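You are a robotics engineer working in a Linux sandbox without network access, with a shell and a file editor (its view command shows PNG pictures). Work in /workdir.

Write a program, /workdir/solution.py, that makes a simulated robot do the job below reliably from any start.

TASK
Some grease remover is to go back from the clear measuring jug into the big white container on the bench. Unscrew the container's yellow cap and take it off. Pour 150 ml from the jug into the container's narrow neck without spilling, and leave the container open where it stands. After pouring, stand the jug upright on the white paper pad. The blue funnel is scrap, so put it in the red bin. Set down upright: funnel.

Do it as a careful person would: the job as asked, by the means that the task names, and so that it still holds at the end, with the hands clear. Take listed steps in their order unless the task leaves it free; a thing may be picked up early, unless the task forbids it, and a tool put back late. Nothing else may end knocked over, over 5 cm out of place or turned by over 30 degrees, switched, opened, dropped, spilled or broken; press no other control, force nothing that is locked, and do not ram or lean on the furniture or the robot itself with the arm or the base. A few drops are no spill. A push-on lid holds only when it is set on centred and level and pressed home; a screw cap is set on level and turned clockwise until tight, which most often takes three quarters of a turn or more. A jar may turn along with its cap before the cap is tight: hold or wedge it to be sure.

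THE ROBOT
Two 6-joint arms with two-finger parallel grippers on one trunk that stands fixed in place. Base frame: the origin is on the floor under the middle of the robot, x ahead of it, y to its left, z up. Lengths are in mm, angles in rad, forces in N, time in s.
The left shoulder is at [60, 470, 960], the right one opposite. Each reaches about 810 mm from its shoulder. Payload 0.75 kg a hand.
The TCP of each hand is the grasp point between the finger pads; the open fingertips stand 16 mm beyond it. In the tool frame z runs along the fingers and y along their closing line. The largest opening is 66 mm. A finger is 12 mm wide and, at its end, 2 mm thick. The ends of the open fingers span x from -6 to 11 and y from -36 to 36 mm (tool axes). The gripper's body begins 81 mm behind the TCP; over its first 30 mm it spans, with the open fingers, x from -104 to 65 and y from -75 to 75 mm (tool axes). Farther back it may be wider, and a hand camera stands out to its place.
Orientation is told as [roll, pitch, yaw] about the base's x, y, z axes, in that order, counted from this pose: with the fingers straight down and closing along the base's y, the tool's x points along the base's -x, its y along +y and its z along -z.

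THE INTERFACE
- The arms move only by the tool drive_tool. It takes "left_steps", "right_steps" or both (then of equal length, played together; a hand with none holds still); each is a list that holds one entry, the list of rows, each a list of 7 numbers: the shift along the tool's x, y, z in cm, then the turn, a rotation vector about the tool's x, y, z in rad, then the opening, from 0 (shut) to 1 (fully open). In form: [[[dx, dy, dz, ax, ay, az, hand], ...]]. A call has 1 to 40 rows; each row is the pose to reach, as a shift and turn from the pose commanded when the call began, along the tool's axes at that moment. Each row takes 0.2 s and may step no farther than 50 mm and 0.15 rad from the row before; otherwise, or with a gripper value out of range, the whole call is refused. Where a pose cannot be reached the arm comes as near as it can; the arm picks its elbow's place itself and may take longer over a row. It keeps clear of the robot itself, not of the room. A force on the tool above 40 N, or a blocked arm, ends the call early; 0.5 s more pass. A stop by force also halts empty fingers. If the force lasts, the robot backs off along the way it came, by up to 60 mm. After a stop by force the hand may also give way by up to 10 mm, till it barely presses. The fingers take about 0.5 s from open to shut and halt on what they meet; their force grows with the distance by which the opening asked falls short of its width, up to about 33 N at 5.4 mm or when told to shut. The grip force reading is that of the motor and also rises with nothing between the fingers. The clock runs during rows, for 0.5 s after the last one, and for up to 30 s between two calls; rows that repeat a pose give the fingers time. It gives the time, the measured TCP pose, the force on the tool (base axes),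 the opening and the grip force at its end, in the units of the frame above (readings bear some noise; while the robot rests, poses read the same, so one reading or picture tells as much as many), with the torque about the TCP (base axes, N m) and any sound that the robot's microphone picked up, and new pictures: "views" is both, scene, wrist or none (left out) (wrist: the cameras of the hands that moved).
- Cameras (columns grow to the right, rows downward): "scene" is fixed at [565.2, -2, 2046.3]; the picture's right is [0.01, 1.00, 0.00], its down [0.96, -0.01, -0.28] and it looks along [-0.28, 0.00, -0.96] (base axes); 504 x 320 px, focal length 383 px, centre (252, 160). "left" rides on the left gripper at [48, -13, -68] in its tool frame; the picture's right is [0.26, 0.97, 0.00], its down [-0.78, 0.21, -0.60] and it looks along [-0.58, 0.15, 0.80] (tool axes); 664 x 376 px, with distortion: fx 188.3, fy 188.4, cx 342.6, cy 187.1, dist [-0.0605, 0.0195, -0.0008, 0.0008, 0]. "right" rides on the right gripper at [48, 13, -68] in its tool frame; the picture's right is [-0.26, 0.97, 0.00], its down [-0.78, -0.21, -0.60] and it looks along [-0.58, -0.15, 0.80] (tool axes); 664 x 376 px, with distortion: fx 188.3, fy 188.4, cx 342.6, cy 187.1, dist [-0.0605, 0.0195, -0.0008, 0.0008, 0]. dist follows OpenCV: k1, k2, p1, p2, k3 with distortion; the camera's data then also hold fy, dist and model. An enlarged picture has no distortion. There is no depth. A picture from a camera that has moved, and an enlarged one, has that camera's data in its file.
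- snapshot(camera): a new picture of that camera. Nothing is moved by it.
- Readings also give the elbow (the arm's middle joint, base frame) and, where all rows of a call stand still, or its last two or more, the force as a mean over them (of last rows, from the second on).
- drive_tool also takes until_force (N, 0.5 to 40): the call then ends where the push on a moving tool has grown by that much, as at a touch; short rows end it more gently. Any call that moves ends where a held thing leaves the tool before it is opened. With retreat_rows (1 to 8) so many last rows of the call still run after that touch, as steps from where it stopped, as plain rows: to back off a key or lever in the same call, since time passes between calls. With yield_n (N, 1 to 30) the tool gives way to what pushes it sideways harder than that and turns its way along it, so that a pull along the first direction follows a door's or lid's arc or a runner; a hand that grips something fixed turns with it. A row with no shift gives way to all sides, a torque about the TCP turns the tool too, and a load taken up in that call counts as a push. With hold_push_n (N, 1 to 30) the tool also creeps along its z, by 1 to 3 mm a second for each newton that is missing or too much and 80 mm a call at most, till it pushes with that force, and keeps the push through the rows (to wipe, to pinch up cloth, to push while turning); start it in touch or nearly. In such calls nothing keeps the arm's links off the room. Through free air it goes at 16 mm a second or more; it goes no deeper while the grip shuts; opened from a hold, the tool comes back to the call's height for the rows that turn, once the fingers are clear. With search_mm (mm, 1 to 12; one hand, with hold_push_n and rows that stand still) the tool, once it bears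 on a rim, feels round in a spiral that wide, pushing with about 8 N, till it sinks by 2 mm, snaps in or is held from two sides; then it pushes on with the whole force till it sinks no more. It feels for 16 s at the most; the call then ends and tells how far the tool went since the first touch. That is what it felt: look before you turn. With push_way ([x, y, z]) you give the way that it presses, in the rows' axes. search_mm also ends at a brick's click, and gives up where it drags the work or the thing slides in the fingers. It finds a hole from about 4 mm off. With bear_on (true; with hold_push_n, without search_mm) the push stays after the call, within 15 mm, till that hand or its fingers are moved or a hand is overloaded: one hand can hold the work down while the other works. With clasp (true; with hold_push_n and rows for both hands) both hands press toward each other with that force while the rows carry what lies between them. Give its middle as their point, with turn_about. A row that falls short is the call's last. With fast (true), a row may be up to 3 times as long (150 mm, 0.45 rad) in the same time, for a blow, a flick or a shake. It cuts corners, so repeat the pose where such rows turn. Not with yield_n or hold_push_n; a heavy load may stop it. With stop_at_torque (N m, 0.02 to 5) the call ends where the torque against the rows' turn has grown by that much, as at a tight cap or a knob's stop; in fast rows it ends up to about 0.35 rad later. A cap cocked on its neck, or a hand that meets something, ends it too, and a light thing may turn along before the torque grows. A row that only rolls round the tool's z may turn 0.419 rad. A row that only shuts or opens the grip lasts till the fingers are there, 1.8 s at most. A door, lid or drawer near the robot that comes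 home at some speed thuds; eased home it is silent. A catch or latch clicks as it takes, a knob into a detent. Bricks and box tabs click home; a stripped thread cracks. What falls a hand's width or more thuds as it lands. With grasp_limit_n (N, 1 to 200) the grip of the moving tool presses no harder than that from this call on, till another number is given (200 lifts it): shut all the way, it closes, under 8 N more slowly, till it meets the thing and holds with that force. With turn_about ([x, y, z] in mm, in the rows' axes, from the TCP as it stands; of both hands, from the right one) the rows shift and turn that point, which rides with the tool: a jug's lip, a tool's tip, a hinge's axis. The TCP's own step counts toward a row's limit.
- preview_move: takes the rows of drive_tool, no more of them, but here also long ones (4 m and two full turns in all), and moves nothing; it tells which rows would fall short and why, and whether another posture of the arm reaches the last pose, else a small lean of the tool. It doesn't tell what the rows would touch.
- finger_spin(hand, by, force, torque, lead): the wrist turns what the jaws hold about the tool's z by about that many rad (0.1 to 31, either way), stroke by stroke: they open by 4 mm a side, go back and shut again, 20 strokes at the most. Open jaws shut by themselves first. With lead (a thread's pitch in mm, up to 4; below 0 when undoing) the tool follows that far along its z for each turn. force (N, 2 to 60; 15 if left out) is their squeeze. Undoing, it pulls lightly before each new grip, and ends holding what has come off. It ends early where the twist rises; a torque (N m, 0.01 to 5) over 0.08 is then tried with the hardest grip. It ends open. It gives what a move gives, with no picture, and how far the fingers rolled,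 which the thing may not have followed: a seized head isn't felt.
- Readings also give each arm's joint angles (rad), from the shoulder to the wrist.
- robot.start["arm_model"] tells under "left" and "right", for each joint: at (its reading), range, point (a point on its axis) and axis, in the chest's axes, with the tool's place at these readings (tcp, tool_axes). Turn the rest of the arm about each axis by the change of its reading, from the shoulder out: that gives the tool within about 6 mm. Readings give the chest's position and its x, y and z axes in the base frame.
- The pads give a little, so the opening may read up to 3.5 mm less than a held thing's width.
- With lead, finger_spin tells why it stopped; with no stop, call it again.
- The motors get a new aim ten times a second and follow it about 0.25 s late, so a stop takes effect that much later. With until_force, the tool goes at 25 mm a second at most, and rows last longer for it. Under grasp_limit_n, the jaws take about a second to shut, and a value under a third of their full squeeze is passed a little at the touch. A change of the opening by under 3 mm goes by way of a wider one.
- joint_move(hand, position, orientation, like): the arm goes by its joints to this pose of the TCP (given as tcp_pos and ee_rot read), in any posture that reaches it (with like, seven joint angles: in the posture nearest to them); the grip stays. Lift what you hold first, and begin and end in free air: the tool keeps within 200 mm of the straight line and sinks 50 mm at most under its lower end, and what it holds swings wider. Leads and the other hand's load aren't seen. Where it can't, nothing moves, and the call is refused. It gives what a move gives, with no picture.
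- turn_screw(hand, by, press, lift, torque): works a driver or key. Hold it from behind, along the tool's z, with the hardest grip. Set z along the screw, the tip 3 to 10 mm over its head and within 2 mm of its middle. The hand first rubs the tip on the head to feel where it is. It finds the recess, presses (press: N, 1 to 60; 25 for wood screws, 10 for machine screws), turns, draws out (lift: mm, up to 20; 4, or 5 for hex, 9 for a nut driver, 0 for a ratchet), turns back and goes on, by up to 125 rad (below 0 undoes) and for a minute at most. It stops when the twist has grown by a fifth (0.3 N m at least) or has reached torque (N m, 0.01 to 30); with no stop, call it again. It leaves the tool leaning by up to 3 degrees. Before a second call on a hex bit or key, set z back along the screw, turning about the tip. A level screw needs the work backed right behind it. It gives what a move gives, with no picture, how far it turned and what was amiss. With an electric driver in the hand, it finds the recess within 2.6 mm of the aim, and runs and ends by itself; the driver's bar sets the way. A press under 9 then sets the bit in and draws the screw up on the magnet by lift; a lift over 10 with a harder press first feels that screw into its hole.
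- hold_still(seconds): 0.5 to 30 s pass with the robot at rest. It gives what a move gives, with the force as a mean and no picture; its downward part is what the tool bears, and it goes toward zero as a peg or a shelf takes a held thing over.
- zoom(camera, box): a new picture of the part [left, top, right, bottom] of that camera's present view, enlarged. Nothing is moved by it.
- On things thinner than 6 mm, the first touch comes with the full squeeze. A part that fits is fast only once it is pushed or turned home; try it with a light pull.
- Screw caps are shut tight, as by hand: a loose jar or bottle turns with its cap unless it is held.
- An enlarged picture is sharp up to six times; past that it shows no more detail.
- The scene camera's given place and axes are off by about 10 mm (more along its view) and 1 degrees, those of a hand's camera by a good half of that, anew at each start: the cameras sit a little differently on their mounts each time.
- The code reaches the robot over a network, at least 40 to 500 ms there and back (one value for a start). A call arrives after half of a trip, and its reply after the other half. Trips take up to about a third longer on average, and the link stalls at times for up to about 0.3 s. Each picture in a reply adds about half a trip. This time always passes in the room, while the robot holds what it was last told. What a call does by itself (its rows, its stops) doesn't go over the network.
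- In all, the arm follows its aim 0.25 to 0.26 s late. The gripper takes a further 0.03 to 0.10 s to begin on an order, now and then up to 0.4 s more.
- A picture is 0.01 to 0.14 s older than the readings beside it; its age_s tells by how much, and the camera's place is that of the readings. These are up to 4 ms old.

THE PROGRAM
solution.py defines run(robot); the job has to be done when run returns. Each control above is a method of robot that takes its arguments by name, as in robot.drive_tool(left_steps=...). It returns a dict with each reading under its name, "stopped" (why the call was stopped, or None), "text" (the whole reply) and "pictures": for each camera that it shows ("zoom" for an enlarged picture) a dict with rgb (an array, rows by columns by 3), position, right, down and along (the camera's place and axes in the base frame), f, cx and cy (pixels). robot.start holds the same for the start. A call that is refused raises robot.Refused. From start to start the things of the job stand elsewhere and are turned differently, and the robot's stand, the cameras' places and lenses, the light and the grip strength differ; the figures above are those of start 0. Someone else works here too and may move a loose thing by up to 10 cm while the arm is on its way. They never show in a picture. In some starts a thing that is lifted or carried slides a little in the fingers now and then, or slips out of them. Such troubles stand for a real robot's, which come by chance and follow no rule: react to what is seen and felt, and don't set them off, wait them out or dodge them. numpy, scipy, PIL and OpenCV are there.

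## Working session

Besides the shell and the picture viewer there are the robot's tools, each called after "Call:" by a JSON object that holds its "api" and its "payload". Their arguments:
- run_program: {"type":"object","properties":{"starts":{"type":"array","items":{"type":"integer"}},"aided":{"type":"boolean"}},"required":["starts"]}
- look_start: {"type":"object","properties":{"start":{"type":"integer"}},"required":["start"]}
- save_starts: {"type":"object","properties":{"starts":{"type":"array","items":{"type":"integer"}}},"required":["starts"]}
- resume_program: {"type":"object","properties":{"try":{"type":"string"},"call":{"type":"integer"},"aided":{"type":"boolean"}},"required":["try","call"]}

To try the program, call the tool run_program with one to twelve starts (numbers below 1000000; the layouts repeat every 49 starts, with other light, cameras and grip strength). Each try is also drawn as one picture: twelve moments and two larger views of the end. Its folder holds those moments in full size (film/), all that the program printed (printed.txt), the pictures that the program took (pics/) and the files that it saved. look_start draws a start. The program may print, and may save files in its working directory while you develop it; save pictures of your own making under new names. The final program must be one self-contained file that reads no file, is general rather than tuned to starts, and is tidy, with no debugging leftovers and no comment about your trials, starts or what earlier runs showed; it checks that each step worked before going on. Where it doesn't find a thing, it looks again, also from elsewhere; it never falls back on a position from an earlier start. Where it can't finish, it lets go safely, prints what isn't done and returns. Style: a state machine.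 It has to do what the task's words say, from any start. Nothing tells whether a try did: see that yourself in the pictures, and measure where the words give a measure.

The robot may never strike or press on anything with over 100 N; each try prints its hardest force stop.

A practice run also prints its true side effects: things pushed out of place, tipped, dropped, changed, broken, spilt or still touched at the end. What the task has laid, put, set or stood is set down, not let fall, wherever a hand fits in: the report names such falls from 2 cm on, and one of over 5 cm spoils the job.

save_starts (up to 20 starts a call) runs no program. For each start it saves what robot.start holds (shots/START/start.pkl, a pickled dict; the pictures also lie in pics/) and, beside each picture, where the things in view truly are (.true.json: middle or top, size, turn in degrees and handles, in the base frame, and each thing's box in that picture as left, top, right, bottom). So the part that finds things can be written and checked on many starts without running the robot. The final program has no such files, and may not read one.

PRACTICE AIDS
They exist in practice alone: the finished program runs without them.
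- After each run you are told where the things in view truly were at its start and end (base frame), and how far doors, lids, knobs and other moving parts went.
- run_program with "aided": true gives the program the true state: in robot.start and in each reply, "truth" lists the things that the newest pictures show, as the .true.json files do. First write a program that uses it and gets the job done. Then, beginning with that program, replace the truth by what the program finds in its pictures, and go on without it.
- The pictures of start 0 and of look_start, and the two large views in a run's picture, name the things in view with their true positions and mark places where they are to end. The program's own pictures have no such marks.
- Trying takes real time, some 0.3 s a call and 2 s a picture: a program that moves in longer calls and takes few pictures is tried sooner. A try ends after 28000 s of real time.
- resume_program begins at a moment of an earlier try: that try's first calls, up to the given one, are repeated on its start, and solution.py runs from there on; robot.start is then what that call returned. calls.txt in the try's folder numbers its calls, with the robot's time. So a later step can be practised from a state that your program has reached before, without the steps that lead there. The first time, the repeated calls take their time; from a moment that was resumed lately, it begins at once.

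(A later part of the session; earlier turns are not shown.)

```bash
cd /workdir; cat src/e_room.py src/f_plan.py
```

```text
# ---------------------------------------------------------------- obstacles and routes

# Blocks stand on the bench: name, middle x and y, half sizes, corner radius and height, in the thing's frame.
BLOCKS = {
    "container": [("body", 0, 0, 92, 64, 34, 135), ("body", -45, 0, 47, 64, 34, 220), ("body", 0, 0, 26, 64, 3, 222),
                  ("body", -22, 0, 54, 46, 25, 243), ("bar", 57, 0, 32, 12, 10, 243), ("neck", 0, 0, 24, 24, 24, 286)],
    "jug": [("jug", 0, 0, 59, 59, 59, 145), ("jug", -55, 0, 15, 15, 15, 145), ("handle", 78, 0, 22, 11, 3, 142)],
    "bin": [("bin", -71, 0, 3, 114, 0, 125), ("bin", 71, 0, 3, 114, 0, 125), ("bin", 0, 110, 73, 5, 0, 125),
            ("bin", 0, -114, 73, 5, 0, 76), ("gauge", 250, 10, 150, 60, 20, 230)],
    "funnel": [("funnel", 0, 0, 58, 58, 58, 14), ("funnel", 0, 0, 42, 42, 42, 35), ("funnel", 0, 0, 26, 26, 26, 55),
               ("funnel", 66, 0, 12, 12, 12, 6), ("spout", 0, 0, 9, 9, 9, 125)],
    "pad": [("pad", 0, 0, 74, 53, 0, 9)],
    "cap": [("cap", 0, 0, 24, 24, 24, 26)],
}
FIXED = [("bench", 700, 0, 510, 1500, 0, 0), ("stand", -100, 0, 290, 800, 0, 35)] + [
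    ("stand", 60, y, r, r, r, top) for y in (-470, 470) for r, top in ((100, 60), (68, 225))]


def balls(points, radius):
    return np.column_stack([points, np.full(len(points), float(radius))])


def hand_balls(opening):
    fingers = [balls(box(xs, (-33 * opening - r, 33 * opening + r), (z,)), r) for xs, z, r in (
        ((0, 8), 14, 2), ((-7, 10), 0, 4), ((-12, 0, 15), -20, 8), ((-16, 2, 20), -42, 12), ((-10, 12), -66, 12))]
    return np.vstack(fingers + [balls(box((-23, 18), (-64, -32, 0, 32, 64), (-90,)), 14),
                                balls(box((53,), (-14, 14), (-76, -90)), 14),
                                balls(box((-60, -90), (-10, 10), (-122,)), 25),
                                balls(box((0,), (0,), (-130, -165, -200)), 40)])


LOAD_BALLS = {
    "jug": balls(np.vstack([ring(jug_wall(z) - 8, z, 14) for z in (8, 40, 72, 104, 136)] + [[[-62, 0, 138]]]), 8),
    "funnel": balls(np.vstack([ring(53.5, 4, 28), ring(32, 32, 10), [[73, 0, 4], [66, 7, 4], [66, -7, 4]]]), 4),
    "cap": balls(ring(13, 11, 6), 11),
}


class Load(NamedTuple):
    """A thing in a hand: its name, the tool's pose in the thing's frame, and how far it may tilt on the way."""
    name: str
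    grip: np.ndarray
    tilt: float = math.pi


def short_of(value, wanted, scale):
    return float((np.maximum(wanted - np.asarray(value), 0) ** 2).sum()) / scale ** 2


class Room:
    """Where the things stand, how the arms are posed and what they hold."""

    def __init__(self):
        self.things = {}
        self.joints = {side: PARK for side in OTHER}
        self.loads = {side: None for side in OTHER}

    def poses(self):
        """The poses of the things, those in the hands included."""
        held = {load.name: fk(side, self.joints[side]) @ inverse(load.grip) for side, load in self.loads.items() if load}
        return {**self.things, **held}

    def supposing(self, side=None, q=None, **things):
        """A copy with an arm posed otherwise, or with things put elsewhere or (None) taken away."""
        room = Room()
        room.things = {name: T for name, T in {**self.things, **things}.items() if T is not None}
        room.joints, room.loads = {**self.joints, **({side: q} if side else {})}, dict(self.loads)
        return room

    def blocks(self, skip):
        far = max([570] + [T[0, 3] + 80 for T in self.things.values()])
        rows = [(*block, 0.0) for block in FIXED + [("equipment", far + 400, 0, 400, 1500, 0, 105)]]
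        for thing, T in self.things.items():
            rows += [(name, *carry(T, [x, y, 0])[:2], *size, yaw_of(T)) for name, x, y, *size in BLOCKS[thing]]
        return np.array([row[1:] for row in rows if row[0] not in skip]).T

    def distances(self, centres, skip=()):
        """From each point to each block."""
        x, y, half_x, half_y, r, top, yaw = self.blocks(skip).astype(np.float32)
        centres = centres.astype(np.float32)
        dx, dy = centres[..., :1] - x, centres[..., 1:2] - y
        a = np.abs(dx * np.cos(yaw) + dy * np.sin(yaw)) - (half_x - r)
        b = np.abs(dy * np.cos(yaw) - dx * np.sin(yaw)) - (half_y - r)
        flat = np.hypot(np.maximum(a, 0), np.maximum(b, 0)) + np.minimum(np.maximum(a, b), 0) - r
        high = centres[..., 2:] - (np.float32(BENCH) + top)
        return np.hypot(np.maximum(flat, 0), np.maximum(high, 0)) + np.minimum(np.maximum(flat, high), 0)

    def body(self, side, Q, opening, load):
        """The arm as balls (middles for each pose, radii): the hand, the forearm, the upper arm and the load."""
        elbow, wrist, T = chain(side, Q)

        def in_hand(b):
            return b[:, :3] @ T[:, :3, :3].transpose(0, 2, 1) + T[:, None, :3, 3], b[:, 3]

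        def link(a, b, shares):
            return a[:, None] + np.array(shares)[:, None] * (b - a)[:, None], np.full(len(shares), 36.0)

        held = LOAD_BALLS[load.name] if load else np.zeros((0, 4))
        held = np.column_stack([carry(inverse(load.grip), held[:, :3]), held[:, 3]]) if load else held
        return (in_hand(hand_balls(opening)), link(wrist, elbow, (0.15, 0.3, 0.45, 0.6, 0.8, 1.0)),
                link(elbow, SHOULDER[side], (0.2, 0.4, 0.6)), in_hand(held))

    def gaps(self, side, Q, opening=1.0, load=None, skip=(), load_skip=()):
        """For each pose the clearances to each block, to the other arm and to the arm's own links."""
        def joined(*parts):
            return np.concatenate([p[0] for p in parts], 1), np.concatenate([p[1] for p in parts])

        def between(a, b):
            d = np.linalg.norm(a[0][:, :, None].astype(np.float32) - b[0][:, None].astype(np.float32), axis=-1)
            return (d - a[1][:, None] - b[1]).min((1, 2))[:, None]

        hand, fore, upper, held = self.body(side, Q, opening, load)
        arm = joined(hand, fore)
        other = joined(*self.body(OTHER[side], self.joints[OTHER[side]], 1.0, self.loads[OTHER[side]]))
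        front = joined((hand[0][:, :-3], hand[1][:-3]), held)
        columns = [(self.distances(arm[0], skip) - arm[1][:, None]).min(1),
                   between(joined(arm, held), other) - 15, between(front, joined(fore, upper)) + 10]
        if load:
            columns.append((self.distances(held[0], load_skip) - held[1][:, None]).min(1))
        return np.hstack(columns)

    def cost(self, side, Q, opening=1.0, load=None, skip=(), load_skip=(), precise=True):
        """How awkward a joint path is: near things or joint limits, with the elbow or the wrist too straight."""
        if Q is None:
            return math.inf
        bend = Q[:, 2].min() - CRANK - (0.2 if load and load.name == "jug" else 0)
        jump = np.abs(np.diff(Q, axis=0)).max(initial=0)
        if bend < 0.65 or jump > 1.0 or outreach(Q) < 45:
            return math.inf
        gap = self.gaps(side, Q, opening, load, skip, load_skip).min(0)
        if gap.min() < 0:
            return math.inf
        return (short_of(gap, 25, 14) + short_of(gap, 8, 3) + short_of(bend, 1.1, 0.12) + short_of(-jump, -0.3, 0.3)
                + short_of(np.minimum(Q - Q_LO, Q_HI - Q).min(), 0.3, 0.12) + short_of(outreach(Q), 100, 30)
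                + short_of(np.abs(Q[:, 4]).min(), 0.4, 0.2) * precise + 0.15 * np.abs(Q[:, [3, 5]]).mean())

    def route(self, side, goal, opening=1.0, margin=30):
        """A joint path to the goal that keeps well off everything, and keeps a load upright enough."""
        start, load = self.joints[side], self.loads[side]
        A, B = fk(side, start), fk(side, goal)
        ends = self.gaps(side, np.array([start, goal]), opening, load) - 3
        least_bend = min(start[2], goal[2], CRANK + 1.3) - 0.02
        least_outreach = min(outreach(np.array([start, goal])), 90) - 5
        rng = np.random.default_rng(0)
        found = []
        for attempt in range(900):
            corners = [start]
            for t in ([], [rng.uniform()], [rng.uniform(0, 0.3), rng.uniform(0.7, 1)])[attempt and 1 + attempt % 2]:
                via = backed(shifted(blend(A, B, t), rng.normal(0, 45, 3) + UP * rng.uniform(0, 220)), rng.uniform(0, 80))
                near = start + t * (goal - start)
                Q = trace(side, [via], near)
                if Q is None or (not load and attempt % 3 == 0):
                    Q = [np.clip(near + rng.normal(0, 0.25, 6) + [0, -0.35, 0.1, 0, 0, 0], Q_LO + 0.1, Q_HI - 0.1)]
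                corners.append(Q[0])
            Q = resampled(side, np.array(corners + [goal]), 25, 0.15)
            if Q[:, 2].min() < least_bend or outreach(Q) < least_outreach or (found and len(Q) >= len(found[-1])):
                continue
            T = chain(side, Q)[2]
            if load and np.min((T @ inverse(load.grip))[:, 2, 2]) < math.cos(load.tilt):
                continue
            way = np.arange(len(Q))[:, None] * 3.0
            need = np.minimum(np.minimum(ends[0] + way, ends[1] + way[::-1]), margin if attempt < 600 else 15)
            if np.all(self.gaps(side, Q, opening, load) >= need):
                found.append(Q)
            if found and (attempt == 0 or attempt > 120):
                break
        if not found:
            raise Setback(f"no free way for the {side} arm")
        return found[-1]


# ---------------------------------------------------------------- choosing grasps and places

BAR = np.array([77.0, 0.0, 192.0])
CAP_GRIP = 16.0
BAR_OPENING, HANDLE_OPENING, BOW_OPENING, SPOUT_OPENING = 0.8, 0.5, 0.8, 0.6
JUG_SAG = math.radians(9)
JUG_CARRY_TILT = math.radians(33)
JUG_SHOW_TILT = math.radians(24)
JUG_FAR_LOOK, JUG_NEAR_LOOK = tool([78, -118, 215], math.pi / 2, 0.95), tool([98, -70, 122], math.pi / 2, 0.58)
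LIP_PLACE = np.array([-3.0, 0.0, 31.0])


class Plan(NamedTuple):
    """A grasp or a place: the tool's pose in the thing's frame and the joint path that leads to it."""
    cost: float
    side: str
    grip: np.ndarray
    path: np.ndarray
    extra: object = None


def ranked(plans):
    return sorted((plan for plan in plans if plan.cost < math.inf), key=lambda plan: plan.cost)


def best(plans, what):
    plans = ranked(plans)
    if not plans:
        raise Setback(f"no way to {what}")
    return plans[0]


def bearing(side, p):
    return math.atan2(p[1] - SHOULDER[side][1], p[0] - SHOULDER[side][0])


def holds(room, side):
    """Grasps on the container's handle."""
    C = room.things["container"]
    for aside, dip in itertools.product(np.radians(np.arange(-84, 85, 12)), np.radians([20, 30, 42])):
        grip = tool(BAR, math.pi + aside, dip)
        for Q in traces(side, line(backed(C @ grip, 90), C @ grip)):
            yield Plan(room.cost(side, Q, BAR_OPENING, skip=("bar",)) + 0.5 * aside ** 2 + 2 * dip ** 2, side, grip, Q)


def stroke_poses(T, axis, stroke):
    return [swung(T, axis, UP * a) for a in np.linspace(0, stroke, math.ceil(abs(stroke) / 0.15) + 1)]


def cap_path(T, axis, stroke):
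    arc = stroke_poses(T, axis, stroke)
    return line(backed(T, 80), T)[:-1] + arc[:-1] + line(arc[-1], shifted(backed(arc[-1], 15), UP * 35))


def strokes(room, side):
    """Grasps on the cap, each with the angle by which the hand can take it round."""
    C = room.things["container"]
    cap = carry(C, UP * (CAP_SEAT + CAP_GRIP))
    for stroke, aside, dip in itertools.product((1.3, 0.95, 0.7), np.radians([-40, -20, 0, 20, 40]), np.radians([27, 33, 39, 45])):
        T = tool(cap, bearing(side, cap) + aside - stroke / 2, dip)
        for Q in traces(side, cap_path(T, cap, stroke)):
            cost = room.cost(side, Q, skip=("neck",), precise=False) + 2.5 / stroke + 6 * (0.8 - dip) ** 2
            yield Plan(cost, side, inverse(C) @ T, Q, stroke)


def plan_opening(room):
    """Which hand holds the container and how, and how the other one turns the cap."""
    pairs = []
    for holder, turner in OTHER.items():
        turns = ranked(strokes(room.supposing(holder, PARK), turner))[:16]
        for hold in ranked(holds(room.supposing(turner, PARK), holder))[:5]:
            held = room.supposing(holder, hold.path[-1])
            pairs += [hold._replace(extra=plan, cost=hold.cost + plan.cost + held.cost(turner, plan.path, skip=("neck",), precise=False))
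                      for plan in turns]
    return best(pairs, "hold the container and turn its cap")


def cap_places(room, side, bare):
    """Places for the cap in the hand, on bare bench among the other things; bare(points) tells where that is."""
    load = room.loads[side]
    xy = np.array([T[:2, 3] for T in room.things.values()])
    spots = box(np.arange(xy[:, 0].min() + 15, min(xy[:, 0].max(), 540), 25), np.arange(-400, 420, 25), (BENCH,))
    free = room.distances(spots + UP * 2, ("bench",)).min(1)
    good = (free > 42) & bare(spots) & (np.abs(spots[:, 1] - SHOULDER[side][1]) < 420)
    dip = max(-math.asin(load.grip[2, 2]), math.radians(47))
    for p, gap in sorted(zip(spots[good], free[good]), key=lambda a: -a[1])[:80]:
        for aside in (-1.2, -0.6, 0, 0.6, 1.2):
            T = tool(p, bearing(side, p) + aside, dip)
            low = (carry(T @ inverse(load.grip), LOAD_BALLS["cap"][:, :3])[:, 2] - 11).min()
            T = shifted(T, UP * (BENCH - low))
            Q = trace(side, line(shifted(T, UP * 70), T), room.joints[side])
            cost = room.cost(side, Q, load=load, skip=("bench",), load_skip=("bench",)) + short_of(gap, 100, 30) + abs(p[1]) / 400
            yield Plan(cost, side, inverse(pose(p)) @ T, Q, p)


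def sagged(grip):
    """The grip on the jug once its weight has bent the fingers."""
    return swung(grip, grip[:3, 3], grip[:3, 2] * JUG_SAG)


def pour_step(mouth, azimuth, tilt, onset):
    """The jug's pose on its way to the neck: the lip comes in and down as the tilt nears the onset of the flow."""
    early = max(0.0, onset - math.radians(3) - tilt)
    return pour_pose(mouth + rotz(azimuth) @ (LIP_PLACE + early * np.array([-95, 0, 60])), azimuth, tilt)


def pour_tilts(ml):
    """The tilts at which the flow sets in and at which the wanted amount has left."""
    return brim_tilt(ml - 30), brim_tilt(ml - AMOUNT - 55)


def lookouts(room, side, target, eyes):
    """Poses in which a hand's camera has the target in view; eyes are its places, each with a cost."""
    for (eye, cost), aside in itertools.product(eyes, (0, 0.25 if side == "left" else -0.25)):
        T = gaze(side, eye, target, aside)
        for Q in traces(side, [T]):
            yield Plan(room.cost(side, Q, precise=False) + cost + 3 * abs(aside), side, T, Q)


def neck_lookouts(room, mouth, azimuth):
    """The left camera sees the neck and the tilted jug from the side."""
    eyes = [(mouth + distance * heading(azimuth - math.pi / 2 + oblique) + UP * 50, (oblique / 0.3) ** 2 + (290 - distance) / 60)
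            for oblique in np.radians([0, 12, 24]) for distance in (290, 250)]
    return lookouts(room, "left", mouth - 55 * heading(azimuth) + UP * 35, eyes)


def bin_lookouts(room):
    """The right camera sees into the bin over its low front."""
    B = room.things["bin"]
    eyes = [(carry(B, [x, y, z]), (x / 60) ** 2 + (y + 380) / 60 + (300 - z) / 60)
            for x in (0, -40, -80, -120) for y in (-380, -320) for z in (300, 250)]
    return lookouts(room, "right", carry(B, UP * 110), eyes)


def pours(room, load, near, ml):
    """Directions in which to pour, each with its lookout."""
    mouth = carry(room.things["container"], UP * MOUTH_HEIGHT)
    onset, last = pour_tilts(ml)
    for azimuth in np.radians(np.arange(110, 211, 10)):
        poses = [pour_step(mouth, azimuth, tilt, onset) @ load.grip for tilt in np.linspace(JUG_SHOW_TILT, last, 8)]
        Q = trace("right", poses, near)
        cost = room.supposing("left", PARK).cost("right", Q, HANDLE_OPENING, load, load_skip=("neck",))
        if cost < math.inf:
            for lookout in ranked(neck_lookouts(room.supposing("right", Q[0]), mouth, azimuth))[:1]:
                cost += lookout.cost + short_of(-np.abs(Q[0] - near).max(), -1.8, 0.3)
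                yield Plan(cost, "right", load.grip, Q, (azimuth, lookout.path[0]))


def jug_places(room, load, near):
    """Ways to stand the jug in the hand on the pad and to draw the hand away."""
    centre = carry(room.things["pad"], UP * PAD_TOP)
    for yaw in np.radians(np.arange(-170, 61, 10)):
        J = pose(centre, rotz(yaw))
        T = J @ load.grip
        Q = trace("right", line(shifted(T, UP * 70), T), near)
        cost = room.cost("right", Q, 0.15, load, load_skip=("bench", "pad", "equipment"))
        if cost < math.inf:
            away = trace("right", line(T, backed(T, 70)), Q[-1])
            cost += room.cost("right", away, HANDLE_OPENING) + short_of(-np.abs(Q[0] - near).max(), -1.5, 0.3)
            yield Plan(cost, "right", load.grip, Q, J)


def handle_grasps(room):
    """Grasps on the jug's handle from the side on which the scale is."""
    J = room.things["jug"]
    for dip in np.radians([10, 18, 26]):
        grip = tool([98, 6, 92], math.pi / 2, dip)
        for Q in traces("right", line(J @ JUG_FAR_LOOK, J @ JUG_NEAR_LOOK, backed(J @ grip, 45), J @ grip)):
            lift = trace("right", line(J @ grip, shifted(J @ sagged(grip), UP * 60)), Q[-1])
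            cost = room.cost("right", Q, HANDLE_OPENING, skip=("handle",), precise=False) + short_of(abs(Q[-1, 4]), 0.4, 0.2)
            cost += room.supposing(jug=None).cost("right", lift, 0.15, Load("jug", grip), load_skip=("bench", "pad", "stand"))
            yield Plan(cost, "right", grip, Q)


def jug_jobs(room, ml):
    """Grasps on the jug, judged with the pour and the place on the pad that follow."""
    empty = room.supposing(jug=None)
    for grasp in ranked(handle_grasps(room)):
        load = Load("jug", sagged(grasp.grip))
        for pour in ranked(pours(empty, load, grasp.path[-1], ml))[:1]:
            for place in ranked(jug_places(empty, load, pour.path[0]))[:1]:
                yield grasp._replace(cost=grasp.cost + pour.cost + place.cost, extra=pour)


def jug_turns(room):
    """Ways to swivel the standing jug by the top of its handle, to where the handle is easy to take."""
    J = room.things["jug"]
    empty = room.supposing(jug=None)
    for yaw in np.radians(np.arange(-110, 1, 22)):
        after = min((plan.cost for plan in handle_grasps(room.supposing(jug=pose(J[:3, 3], rotz(yaw))))), default=math.inf)
        by = (yaw - yaw_of(J)) % (2 * math.pi)
        for angle, lean, roll in itertools.product((by, by - 2 * math.pi), np.radians([-25, 0, 25]), (0, math.pi)):
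            if after < math.inf and 0.3 < abs(angle) < 4.2:
                grip = pose([90, 0, 131], roty(lean) @ R_DOWN @ rotz(roll))
                arc = stroke_poses(J @ grip, J[:3, 3], angle)
                for Q in traces("right", line(backed(arc[0], 80), arc[0])[:-1] + arc[:-1] + line(arc[-1], backed(arc[-1], 60))):
                    cost = empty.cost("right", Q, BOW_OPENING) + 2 * after + 0.5 * abs(angle) + 3 * lean ** 2
                    yield Plan(cost, "right", grip, Q, angle)


def funnel_places(room, load, near=None):
    """Ways to lower the funnel in the hand into the bin. It may lean on the way in, which eases the reach."""
    B = room.things["bin"]
    for y, yaw, lean in itertools.product((0, 20, 36), np.radians(np.arange(-100, -19, 10)), (0.1, 0.35)):
        F = pose(carry(B, [0, y, BIN_FLOOR]), rotz(yaw - math.atan2(load.grip[1, 2], load.grip[0, 2])))
        T = F @ load.grip
        poses = [shifted(swung(F, F[:3, 3], -np.cross(UP, heading(yaw)) * lean * t), UP * (150 + 60 * lean) * t)
                 for t in np.linspace(1, 0, 7)]
        for Q in traces("left", [P @ load.grip for P in poses]):
            cost = room.cost("left", Q, 0.3, load, load_skip=("bench",), precise=False) + lean + y / 100
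            if cost < math.inf:
                away = trace("left", line(T, shifted(backed(T, 30), UP * 20)), Q[-1])
                cost += room.cost("left", away, 0.4, precise=False) + (0 if near is None else 0.3 * np.abs(Q[0] - near).max())
                yield Plan(cost, "left", load.grip, Q, poses)


def funnel_jobs(room):
    """Grasps on the funnel's spout, judged with the place in the bin. The tab has to end along the bin."""
    F = room.things["funnel"]
    empty = room.supposing(funnel=None)
    for (dip, roll), height in itertools.product(np.radians([(62, 0), (52, 0), (50, 180), (42, 180), (35, 180)]), (108, 117)):
        grasps = []
        for aside in np.radians(np.arange(0, 360, 15)):
            grip = tool([0, 0, height], aside, dip) @ pose([0, 0, 0], rotz(roll))
            for Q in traces("left", line(backed(F @ grip, 80), F @ grip)):
                cost = room.cost("left", Q, SPOUT_OPENING, skip=("spout",)) + (height - 108) / 4
                grasps.append(Plan(cost, "left", grip, Q, aside))
        for low, high in ((-0.1, 0.4), (0.4, 0.9), (-0.6, -0.1)):
            for grasp in ranked(plan for plan in grasps if low <= wrap(2 * plan.extra) / 2 < high)[:1]:
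                for place in ranked(funnel_places(empty, Load("funnel", grasp.grip), grasp.path[-1]))[:1]:
                    yield grasp._replace(cost=grasp.cost + place.cost, extra=place)
```

```bash
cd /workdir; cat src/g_arm.py src/h_eyes.py src/i_pour.py
```

```text
# ---------------------------------------------------------------- driving the arms

PLAY = np.array([0.005, 0.011, 0.008, 0.006, 0.006, 0.006])
BRISK, STEADY, GENTLE = (36, 0.11), (20, 0.06), (10, 0.04)


class Link:
    """The robot's controls; keeps the newest readings and the arms' joint angles in the room."""

    def __init__(self, robot, room):
        self.robot, self.room, self.readings = robot, room, {}
        self.take(robot.start)

    def take(self, reply):
        self.readings.update(reply)
        for side in OTHER:
            self.room.joints[side] = np.delete(np.array(self.readings[side + "_joint angles"], float), 2)
        return reply

    def call(self, control, **arguments):
        try:
            return self.take(getattr(self.robot, control)(**arguments))
        except self.robot.Refused as refusal:
            raise Setback(f"{control} was refused: {refusal}") from refusal

    def tool_pose(self, side):
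        R = Rotation.from_euler("xyz", self.readings[side + "_ee_rot"]).as_matrix() @ R_DOWN
        return pose(self.readings[side + "_tcp_pos"], R)


class Arm:
    """One soft arm. Its aim leads the wanted joint angles by their sag and by the play that friction causes."""

    def __init__(self, link, side):
        self.link, self.room, self.side = link, link.room, side
        self.opening = 1.0
        self.rebase()

    def rebase(self):
        self.command = self.link.tool_pose(self.side)
        self.aim = self.goal = self.q
        self.sag, self.slack = np.zeros(6), np.zeros(6)

    @property
    def q(self):
        return self.room.joints[self.side]

    @property
    def pose(self):
        return fk(self.side, self.q)

    @property
    def width(self):
        return self.link.readings[self.side + "_width"]

    @property
    def load(self):
        return self.room.loads[self.side]

    @load.setter
    def load(self, load):
        self.room.loads[self.side] = load

    def drive(self, aims):
        for first in range(0, len(aims), 30):
            chunk = aims[first:first + 30]
            poses = chain(self.side, chunk)[2]
            rows = [[*D[:3, 3] / 10, *rotvec(D[:3, :3]), self.opening] for D in inverse(self.command) @ poses]
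            reply = self.link.call("drive_tool", **{self.side + "_steps": [np.array(rows).tolist()]})
            self.command, self.aim = poses[-1], chunk[-1]
            if reply["stopped"] or np.abs(self.q - self.aim).max() > 0.5:
                self.rebase()
                raise Setback(f"the {self.side} arm did not get through: {reply['stopped']}")

    def follow(self, path, pace=BRISK, free=True):
        """Follows a joint path. free: the arm now rests in free air, so that what it lags by is its sag."""
        play = PLAY * ([1, 1.5, 1.2, 1, 1, 1] if self.load and self.load.name == "jug" else 1)
        if free:
            self.sag, self.goal = np.clip(self.aim - self.q - play * self.slack, -0.07, 0.07), self.q
        Q = resampled(self.side, np.vstack([self.goal, path]), *pace)
        aims = [self.aim]
        for step, q in zip(np.diff(Q, axis=0), Q[1:]):
            self.slack = np.clip(self.slack + 1.5 * step / play, -1, 1)
            aims.append(np.clip(q + self.sag + play * self.slack, Q_LO + 0.01, Q_HI - 0.01))
        self.goal = Q[-1]
        self.drive(resampled(self.side, np.array(aims), *pace)[1:])

    def path(self, poses):
        """The joint path through the poses, unless one is out of reach or the wrist would have to swing over."""
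        Q = trace(self.side, poses, self.goal)
        if Q is not None:
            ends = np.vstack([self.goal, Q])
            corners, middles = (chain(self.side, rows)[2][:, :3, 3] for rows in (ends, (ends[1:] + ends[:-1]) / 2))
            if np.linalg.norm(middles - (corners[1:] + corners[:-1]) / 2, axis=1).max() < 15:
                return Q
        raise Setback(f"the {self.side} arm can't reach that far")

    def move(self, *corners, pace=STEADY, free=True):
        self.follow(self.path(line(self.pose if free else fk(self.side, self.goal), *corners)[1:]), pace, free)

    def settle(self, T):
        """Goes to T. The wrist alone, which sticks least, takes out what is left across the fingers' direction."""
        for k in range(3):
            miss, twist = carry(inverse(self.pose), T[:3, 3]), np.linalg.norm(rotvec(T[:3, :3].T @ self.pose[:3, :3]))
            if abs(miss[2]) < 3.5 and np.linalg.norm(miss) < 8 and (k or twist < 0.04):
                break
            self.move(T)
        for _ in range(2):
            across = np.cross(self.pose[:3, 2], T[:3, 3] - self.pose[:3, 3])
            if np.linalg.norm(across) > 2.5:
                self.move(swung(self.pose, backed(self.pose, HAND)[:3, 3], across / HAND), pace=GENTLE)

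    def travel(self, goal, opening=None, margin=30):
        """Goes round everything to the joint angles; an empty hand takes the opening on the way."""
        path = self.room.route(self.side, goal, self.width / 66 if opening is None else max(opening, self.width / 66), margin)
        self.opening = self.opening if opening is None else opening
        self.follow(path, STEADY if self.load else BRISK)

    def grip(self, opening):
        self.opening = opening
        self.drive(np.array([self.aim] * 3))

    def lower(self, T):
        """Goes down toward T and on, till the arm falls behind and pushes because its load rests on something; then eases off."""
        def lag_and_push(height, free):
            self.move(shifted(T, UP * height), pace=GENTLE, free=free)
            return np.array([self.pose[2, 3] - T[2, 3] - height, self.link.readings[self.side + "_ft_force"][2]])

        lag_and_push(40, True)
        idle = lag_and_push(30, True)
        for height in range(26, -36, -4):
            lag, push = lag_and_push(height, False) - idle
            if lag > 8 or (lag > 1.5 and push > 5):
                lag_and_push(height + lag - 3, False)
                return
        raise Setback("nothing bears the load")


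# ---------------------------------------------------------------- looking

HIDDEN_BY = {"pad": ("jug",), "bin": ("container", "funnel"), "bin's front": ("funnel",)}
HAND_PARTS = [box((-37, 67), (-76, 76), (-70, -105)), box((-115, 40), (-38, 38), (-100, -200))]


class Eyes:
    """The three cameras. Those on the hands are set right by the fingers, the overhead one by a hand's finding."""

    def __init__(self, link):
        self.link, self.room = link, link.room
        self.lenses = dict(link.readings["pictures"])
        self.gains = {camera: grey_gains(picture["rgb"]) for camera, picture in self.lenses.items()}
        self.overview = self.lenses["scene"]
        self.offset, self.findings = np.zeros(3), 0
        self.mounts = {side: self.mount(side) for side in OTHER}

    def mount(self, side):
        T, C = self.link.tool_pose(side), camera_pose(self.lenses[side])
        view = View(self.lenses[side], C, self.gains[side])
        score, x = best_fit(view, finger_model(T), np.zeros(6), [6, 6, 6, 0.01, 0.01, 0.01], 16)
        return inverse(T @ moved(np.eye(4), x * (score > 0.6), LENS["left"])) @ C

    def view(self, camera, picture):
        if camera == "scene":
            return View(picture, shifted(camera_pose(self.lenses[camera]), self.offset), self.gains[camera])
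        return View(picture, fk(camera, self.room.joints[camera]) @ self.mounts[camera], self.gains[camera])

    def snapshot(self, camera):
        return self.view(camera, self.link.call("snapshot", camera=camera)["pictures"][camera])

    def look_over(self):
        self.overview = self.link.call("snapshot", camera="scene")["pictures"]["scene"]

    def zoom(self, camera, point, radius):
        wide = self.view(camera, self.lenses[camera])
        uv = wide.project(point + radius * np.vstack([wide.R.T[:2], -wide.R.T[:2]]))
        low = np.clip(uv.min(0), 0, wide.size - 24)
        frame = [round(edge) for edge in (*low, *np.clip(uv.max(0), low + 24, wide.size))]
        return self.view(camera, self.link.call("zoom", camera=camera, box=frame)["pictures"]["zoom"])

    def covers(self, camera, view, name):
        """The outlines of what may hide the thing: fingers, hands and forearms, and what stands on it or beside it."""
        solids = []
        for side in OTHER if camera == "scene" else [camera]:
            elbow, wrist, T = (a[0] for a in chain(side, self.room.joints[side]))
            width = self.link.readings[side + "_width"]
            roots = [box((-22, 25), (sign * width / 2, sign * (width / 2 + 26)), (-50,)) for sign in (1, -1)]
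            solids += [carry(T, np.vstack(finger)) for finger in zip(fingers(width), roots)]
            if camera == "scene":
                solids += [carry(T, part) for part in HAND_PARTS] + [np.vstack([ball(wrist, 42), ball(elbow, 42)])]
        solids += [carry(T, SHAPES[thing].points) for thing, T in self.room.poses().items() if thing in HIDDEN_BY.get(name, ())]
        return [uv[hull(uv)[:, 0]] for uv in map(view.project, solids)]

    def examine(self, camera, name, guess, yaws=None):
        """Enlarges the place of the guess and fits the thing there; again, if it lies off the middle."""
        look = LOOKS[name]
        for _ in range(2):
            view = self.zoom(camera, carry(guess, UP * look.height), look.frame)
            score, T = locate(view, name, guess, look.yaws if yaws is None else yaws, self.covers(camera, view, name))
            if apart(T, guess) < 25 or score < 0.7 * look.good:
                break
            guess = T
        return score, T

    def find(self, camera, name, known=None):
        """The thing's pose, sought first where it was and then all over the picture; None if it doesn't show."""
        def guesses():
            yield from [] if known is None else [known]
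            yield from spots(self.view(camera, self.overview) if camera == "scene" else self.snapshot(camera), name, 4)

        found = (LOOKS[name].good, None)
        for guess in guesses():
            found = max(found, self.examine(camera, name, guess), key=lambda a: a[0])
            if found[0] > LOOKS[name].good + 0.12:
                break
        return found[1]

    def align(self, name, T):
        """Shifts the overhead camera, and all that it has found, toward where the hands find things."""
        score, seen = self.examine("scene", name, T, yaws=(0,))
        if score > LOOKS[name].good and apart(seen, T) < 55:
            self.findings += 1
            by = (T[:3, 3] - seen[:3, 3]) / (self.findings + 0.2)
            self.offset = self.offset + by
            self.room.things = {thing: shifted(at, by) for thing, at in self.room.things.items()}

    def refine(self, side, name, guess, pivot, radius, reach=14.0, sway=0.05):
        """The score and the pose of a thing as the hand's camera sees it, about reach from the guess at most."""
        view = self.zoom(side, carry(guess, pivot), radius)
        spread = [reach] * 3 + [sway, sway, sway * (name != "cap"), 12 * (name == "jug")]
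        score, x = best_fit(view, shape_model(name, guess, pivot), np.zeros(7), spread, round(2 * reach),
                            (40, 24, 16, 10, 6, 4, 3, 2), self.covers(side, view, name))
        return score, moved(guess, x, pivot)

    def gauge(self, guess, ml, reach):
        """The score, the pose and the content of the standing jug, as the right camera sees it from the side."""
        view = self.zoom("right", carry(guess, [22, 0, 70]), 90 + 2 * reach)
        spread = [reach] * 3 + [0.015 + reach / 500] * 2 + [0.05, 35]
        score, x = best_fit(view, jug_model(guess, view.p), [0] * 6 + [ml], spread, round(2 * reach),
                            (40, 24, 16, 10, 10, 6, 6, 4, 3, 2), self.covers("right", view, "jug"))
        return score, moved(guess, x, JUG_MIDDLE), x[6]

    def bare(self, points):
        """For points of the bench: was all round them plain, and as bright as most of it, in the last overview?"""
        view = self.view("scene", self.overview)
        uv = view.project(points[:, None] + np.vstack([ring(r, 0, 16) for r in (8, 20, 32, 44)]))
        colours = np.log(sample(cv2.blur(view.image, (2, 2)), uv) + 25)
        level = np.median(colours, axis=(1, 2))
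        return (np.ptp(colours, axis=1).max(1) < 0.25) & view.inside(uv).all(1) & (level > np.percentile(level, 75) - 0.35)


# ---------------------------------------------------------------- pouring

class Pour:
    """A pour that the left camera steers. Poses are given in the frame in which the neck stands upright at mouth."""

    def __init__(self, eyes, arm, azimuth, ml):
        self.eyes, self.arm, self.azimuth, self.ml = eyes, arm, azimuth, ml
        self.mouth = carry(eyes.room.things["container"], UP * MOUTH_HEIGHT)
        self.onset = pour_tilts(ml)[0]
        self.grip, self.frame = arm.load.grip, None
        self.see_neck()

    @property
    def jug(self):
        return self.arm.pose @ inverse(self.grip)

    @property
    def clock(self):
        return self.eyes.link.readings["clock"]

    def see_neck(self):
        """Finds the neck, which also shows what is upright; later calls make sure that it is still there."""
        first = self.frame is None
        N = pose(self.mouth) if first else self.frame @ pose(self.mouth)
        view = self.eyes.zoom("left", N[:3, 3], 60 if first else 45)
        if first:
            x = best_fit(view, neck_model(N), np.zeros(6), [15, 15, 15, 0.05, 0.05, 0], 80)[1]
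            N = moved(N, x, np.zeros(3))
            view = self.eyes.zoom("left", N[:3, 3], 45)
        score, x = best_fit(view, neck_model(N), np.zeros(6), [3, 3, 3, 0.02 * first, 0.02 * first, 0], 8, (10, 6, 4, 3, 2))
        if score < 0.4:
            raise Setback("the neck is not where it was")
        self.frame = moved(N, x, np.zeros(3)) @ pose(-self.mouth)

    def see_jug(self, reach=4.0):
        """Measures how the jug lies in the hand; gives what it holds."""
        guess = self.frame @ self.jug
        view = self.eyes.zoom("left", carry(guess, [-25, 0, 65]), 75)
        model = jug_model(guess, view.p, self.frame[:3, 2])
        for reach in (reach, 14.0):
            score, x = best_fit(view, model, [0] * 6 + [self.ml], [reach] * 3 + [reach / 180] * 3 + [30], round(reach ** 2 / 6),
                                (24, 16, 10, 10, 6, 6, 4, 3, 2)[reach < 5:])
            if score > 0.42:
                self.grip = inverse(inverse(self.frame) @ moved(guess, x, JUG_MIDDLE)) @ self.arm.pose
                return x[6]
        raise Setback("the jug does not show in the hand")

    def aim(self, tilt):
        return pour_step(self.mouth, self.azimuth, tilt, self.onset)

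    def miss(self):
        """From the lip to where it should be at this tilt."""
        return carry(self.aim(tilt_of(self.jug)), JUG_LIP) - carry(self.jug, JUG_LIP)

    def tilt_to(self, tilt):
        """Tilts with the whole arm."""
        now = tilt_of(self.jug)
        steps = np.linspace(now, tilt, math.ceil(abs(tilt - now) / 0.12) + 1)[1:] if tilt != now else [tilt]
        self.arm.move(*(self.aim(step) @ self.grip for step in steps), pace=GENTLE)

    def nod_to(self, tilt):
        """Tilts about the lip with the wrist alone, which moves finely; with the whole arm if that won't do."""
        J, T = self.jug, self.arm.pose
        wrist = backed(T, HAND)[:3, 3]
        lever = carry(J, JUG_LIP) - wrist
        rates = np.vstack([np.cross(np.eye(3), lever).T, 500 * unit(np.cross(UP, J[:3, 2]))])
        vector = np.linalg.lstsq(rates, [*self.miss(), 500 * (tilt - tilt_of(J))], rcond=None)[0]
        if abs(self.miss() @ unit(lever)) > 4 or abs(swung(J, wrist, vector)[2, 1]) > 0.08:
            self.tilt_to(tilt)
        else:
            self.arm.move(swung(T, wrist, vector), pace=GENTLE)

    def measure(self):
        """What the jug holds, seen at a slight tilt where the reading is steady."""
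        self.ml = self.see_jug(14.0)
        for _ in range(2):
            self.tilt_to(JUG_SHOW_TILT)
            self.ml = self.see_jug(6.0)
        self.ml = (self.ml + self.see_jug()) / 2
        return self.ml

    def approach(self):
        """Brings the lip over the neck, at a tilt just short of the flow."""
        ready = brim_tilt(self.ml + 45)
        for tilt in np.linspace(JUG_SHOW_TILT, ready, 5)[1:]:
            self.tilt_to(tilt)
            self.see_jug(6.0)
        self.see_neck()
        for _ in range(6):
            self.see_jug()
            if np.linalg.norm(self.miss()) < 3.5:
                return
            self.nod_to(ready)
        raise Setback("the lip does not come to rest over the neck")

    def run_down_to(self, wanted):
        """Keeps a thin stream going till the jug holds what is wanted. The head is what lies above the lip."""
        boost, history = 0.0, [(self.clock, self.ml)]
        for _ in range(150):
            tilt = tilt_of(self.jug)
            head = np.interp(self.ml - wanted, [5, 40], [52, 62]) + boost
            astray = np.linalg.norm(self.miss()[:2]) > 8
            self.nod_to(tilt - 0.04 if astray else np.clip(brim_tilt(self.ml - head), tilt - 0.03, tilt + 0.02))
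            seen = self.see_jug()
            fastest = np.interp(self.ml - brim_volume(tilt_of(self.jug)), [0, 40, 60, 80], [0.5, 3, 10, 20])
            self.ml = float(np.clip(seen, self.ml - fastest * (self.clock - history[-1][0]), self.ml + 4))
            history.append((self.clock, self.ml))
            flow = -np.polyfit(*np.array(history[-4:]).T, 1)[0]
            if self.ml - 0.8 * max(flow, 0) <= wanted:
                return
            if len(history) > 6 and not astray:
                boost = np.clip(boost + np.clip(3.5 - flow, -3, 0.8 * max(0, 2.5 - flow)), -25, 30)
        raise Setback("the liquid does not run as it should")

    def withdraw(self):
        """Stops the stream, lets the last drop fall and takes the jug back from the neck."""
        self.nod_to(tilt_of(self.jug) - 0.07)
        self.arm.grip(0.0)
        self.tilt_to(JUG_SHOW_TILT)
```

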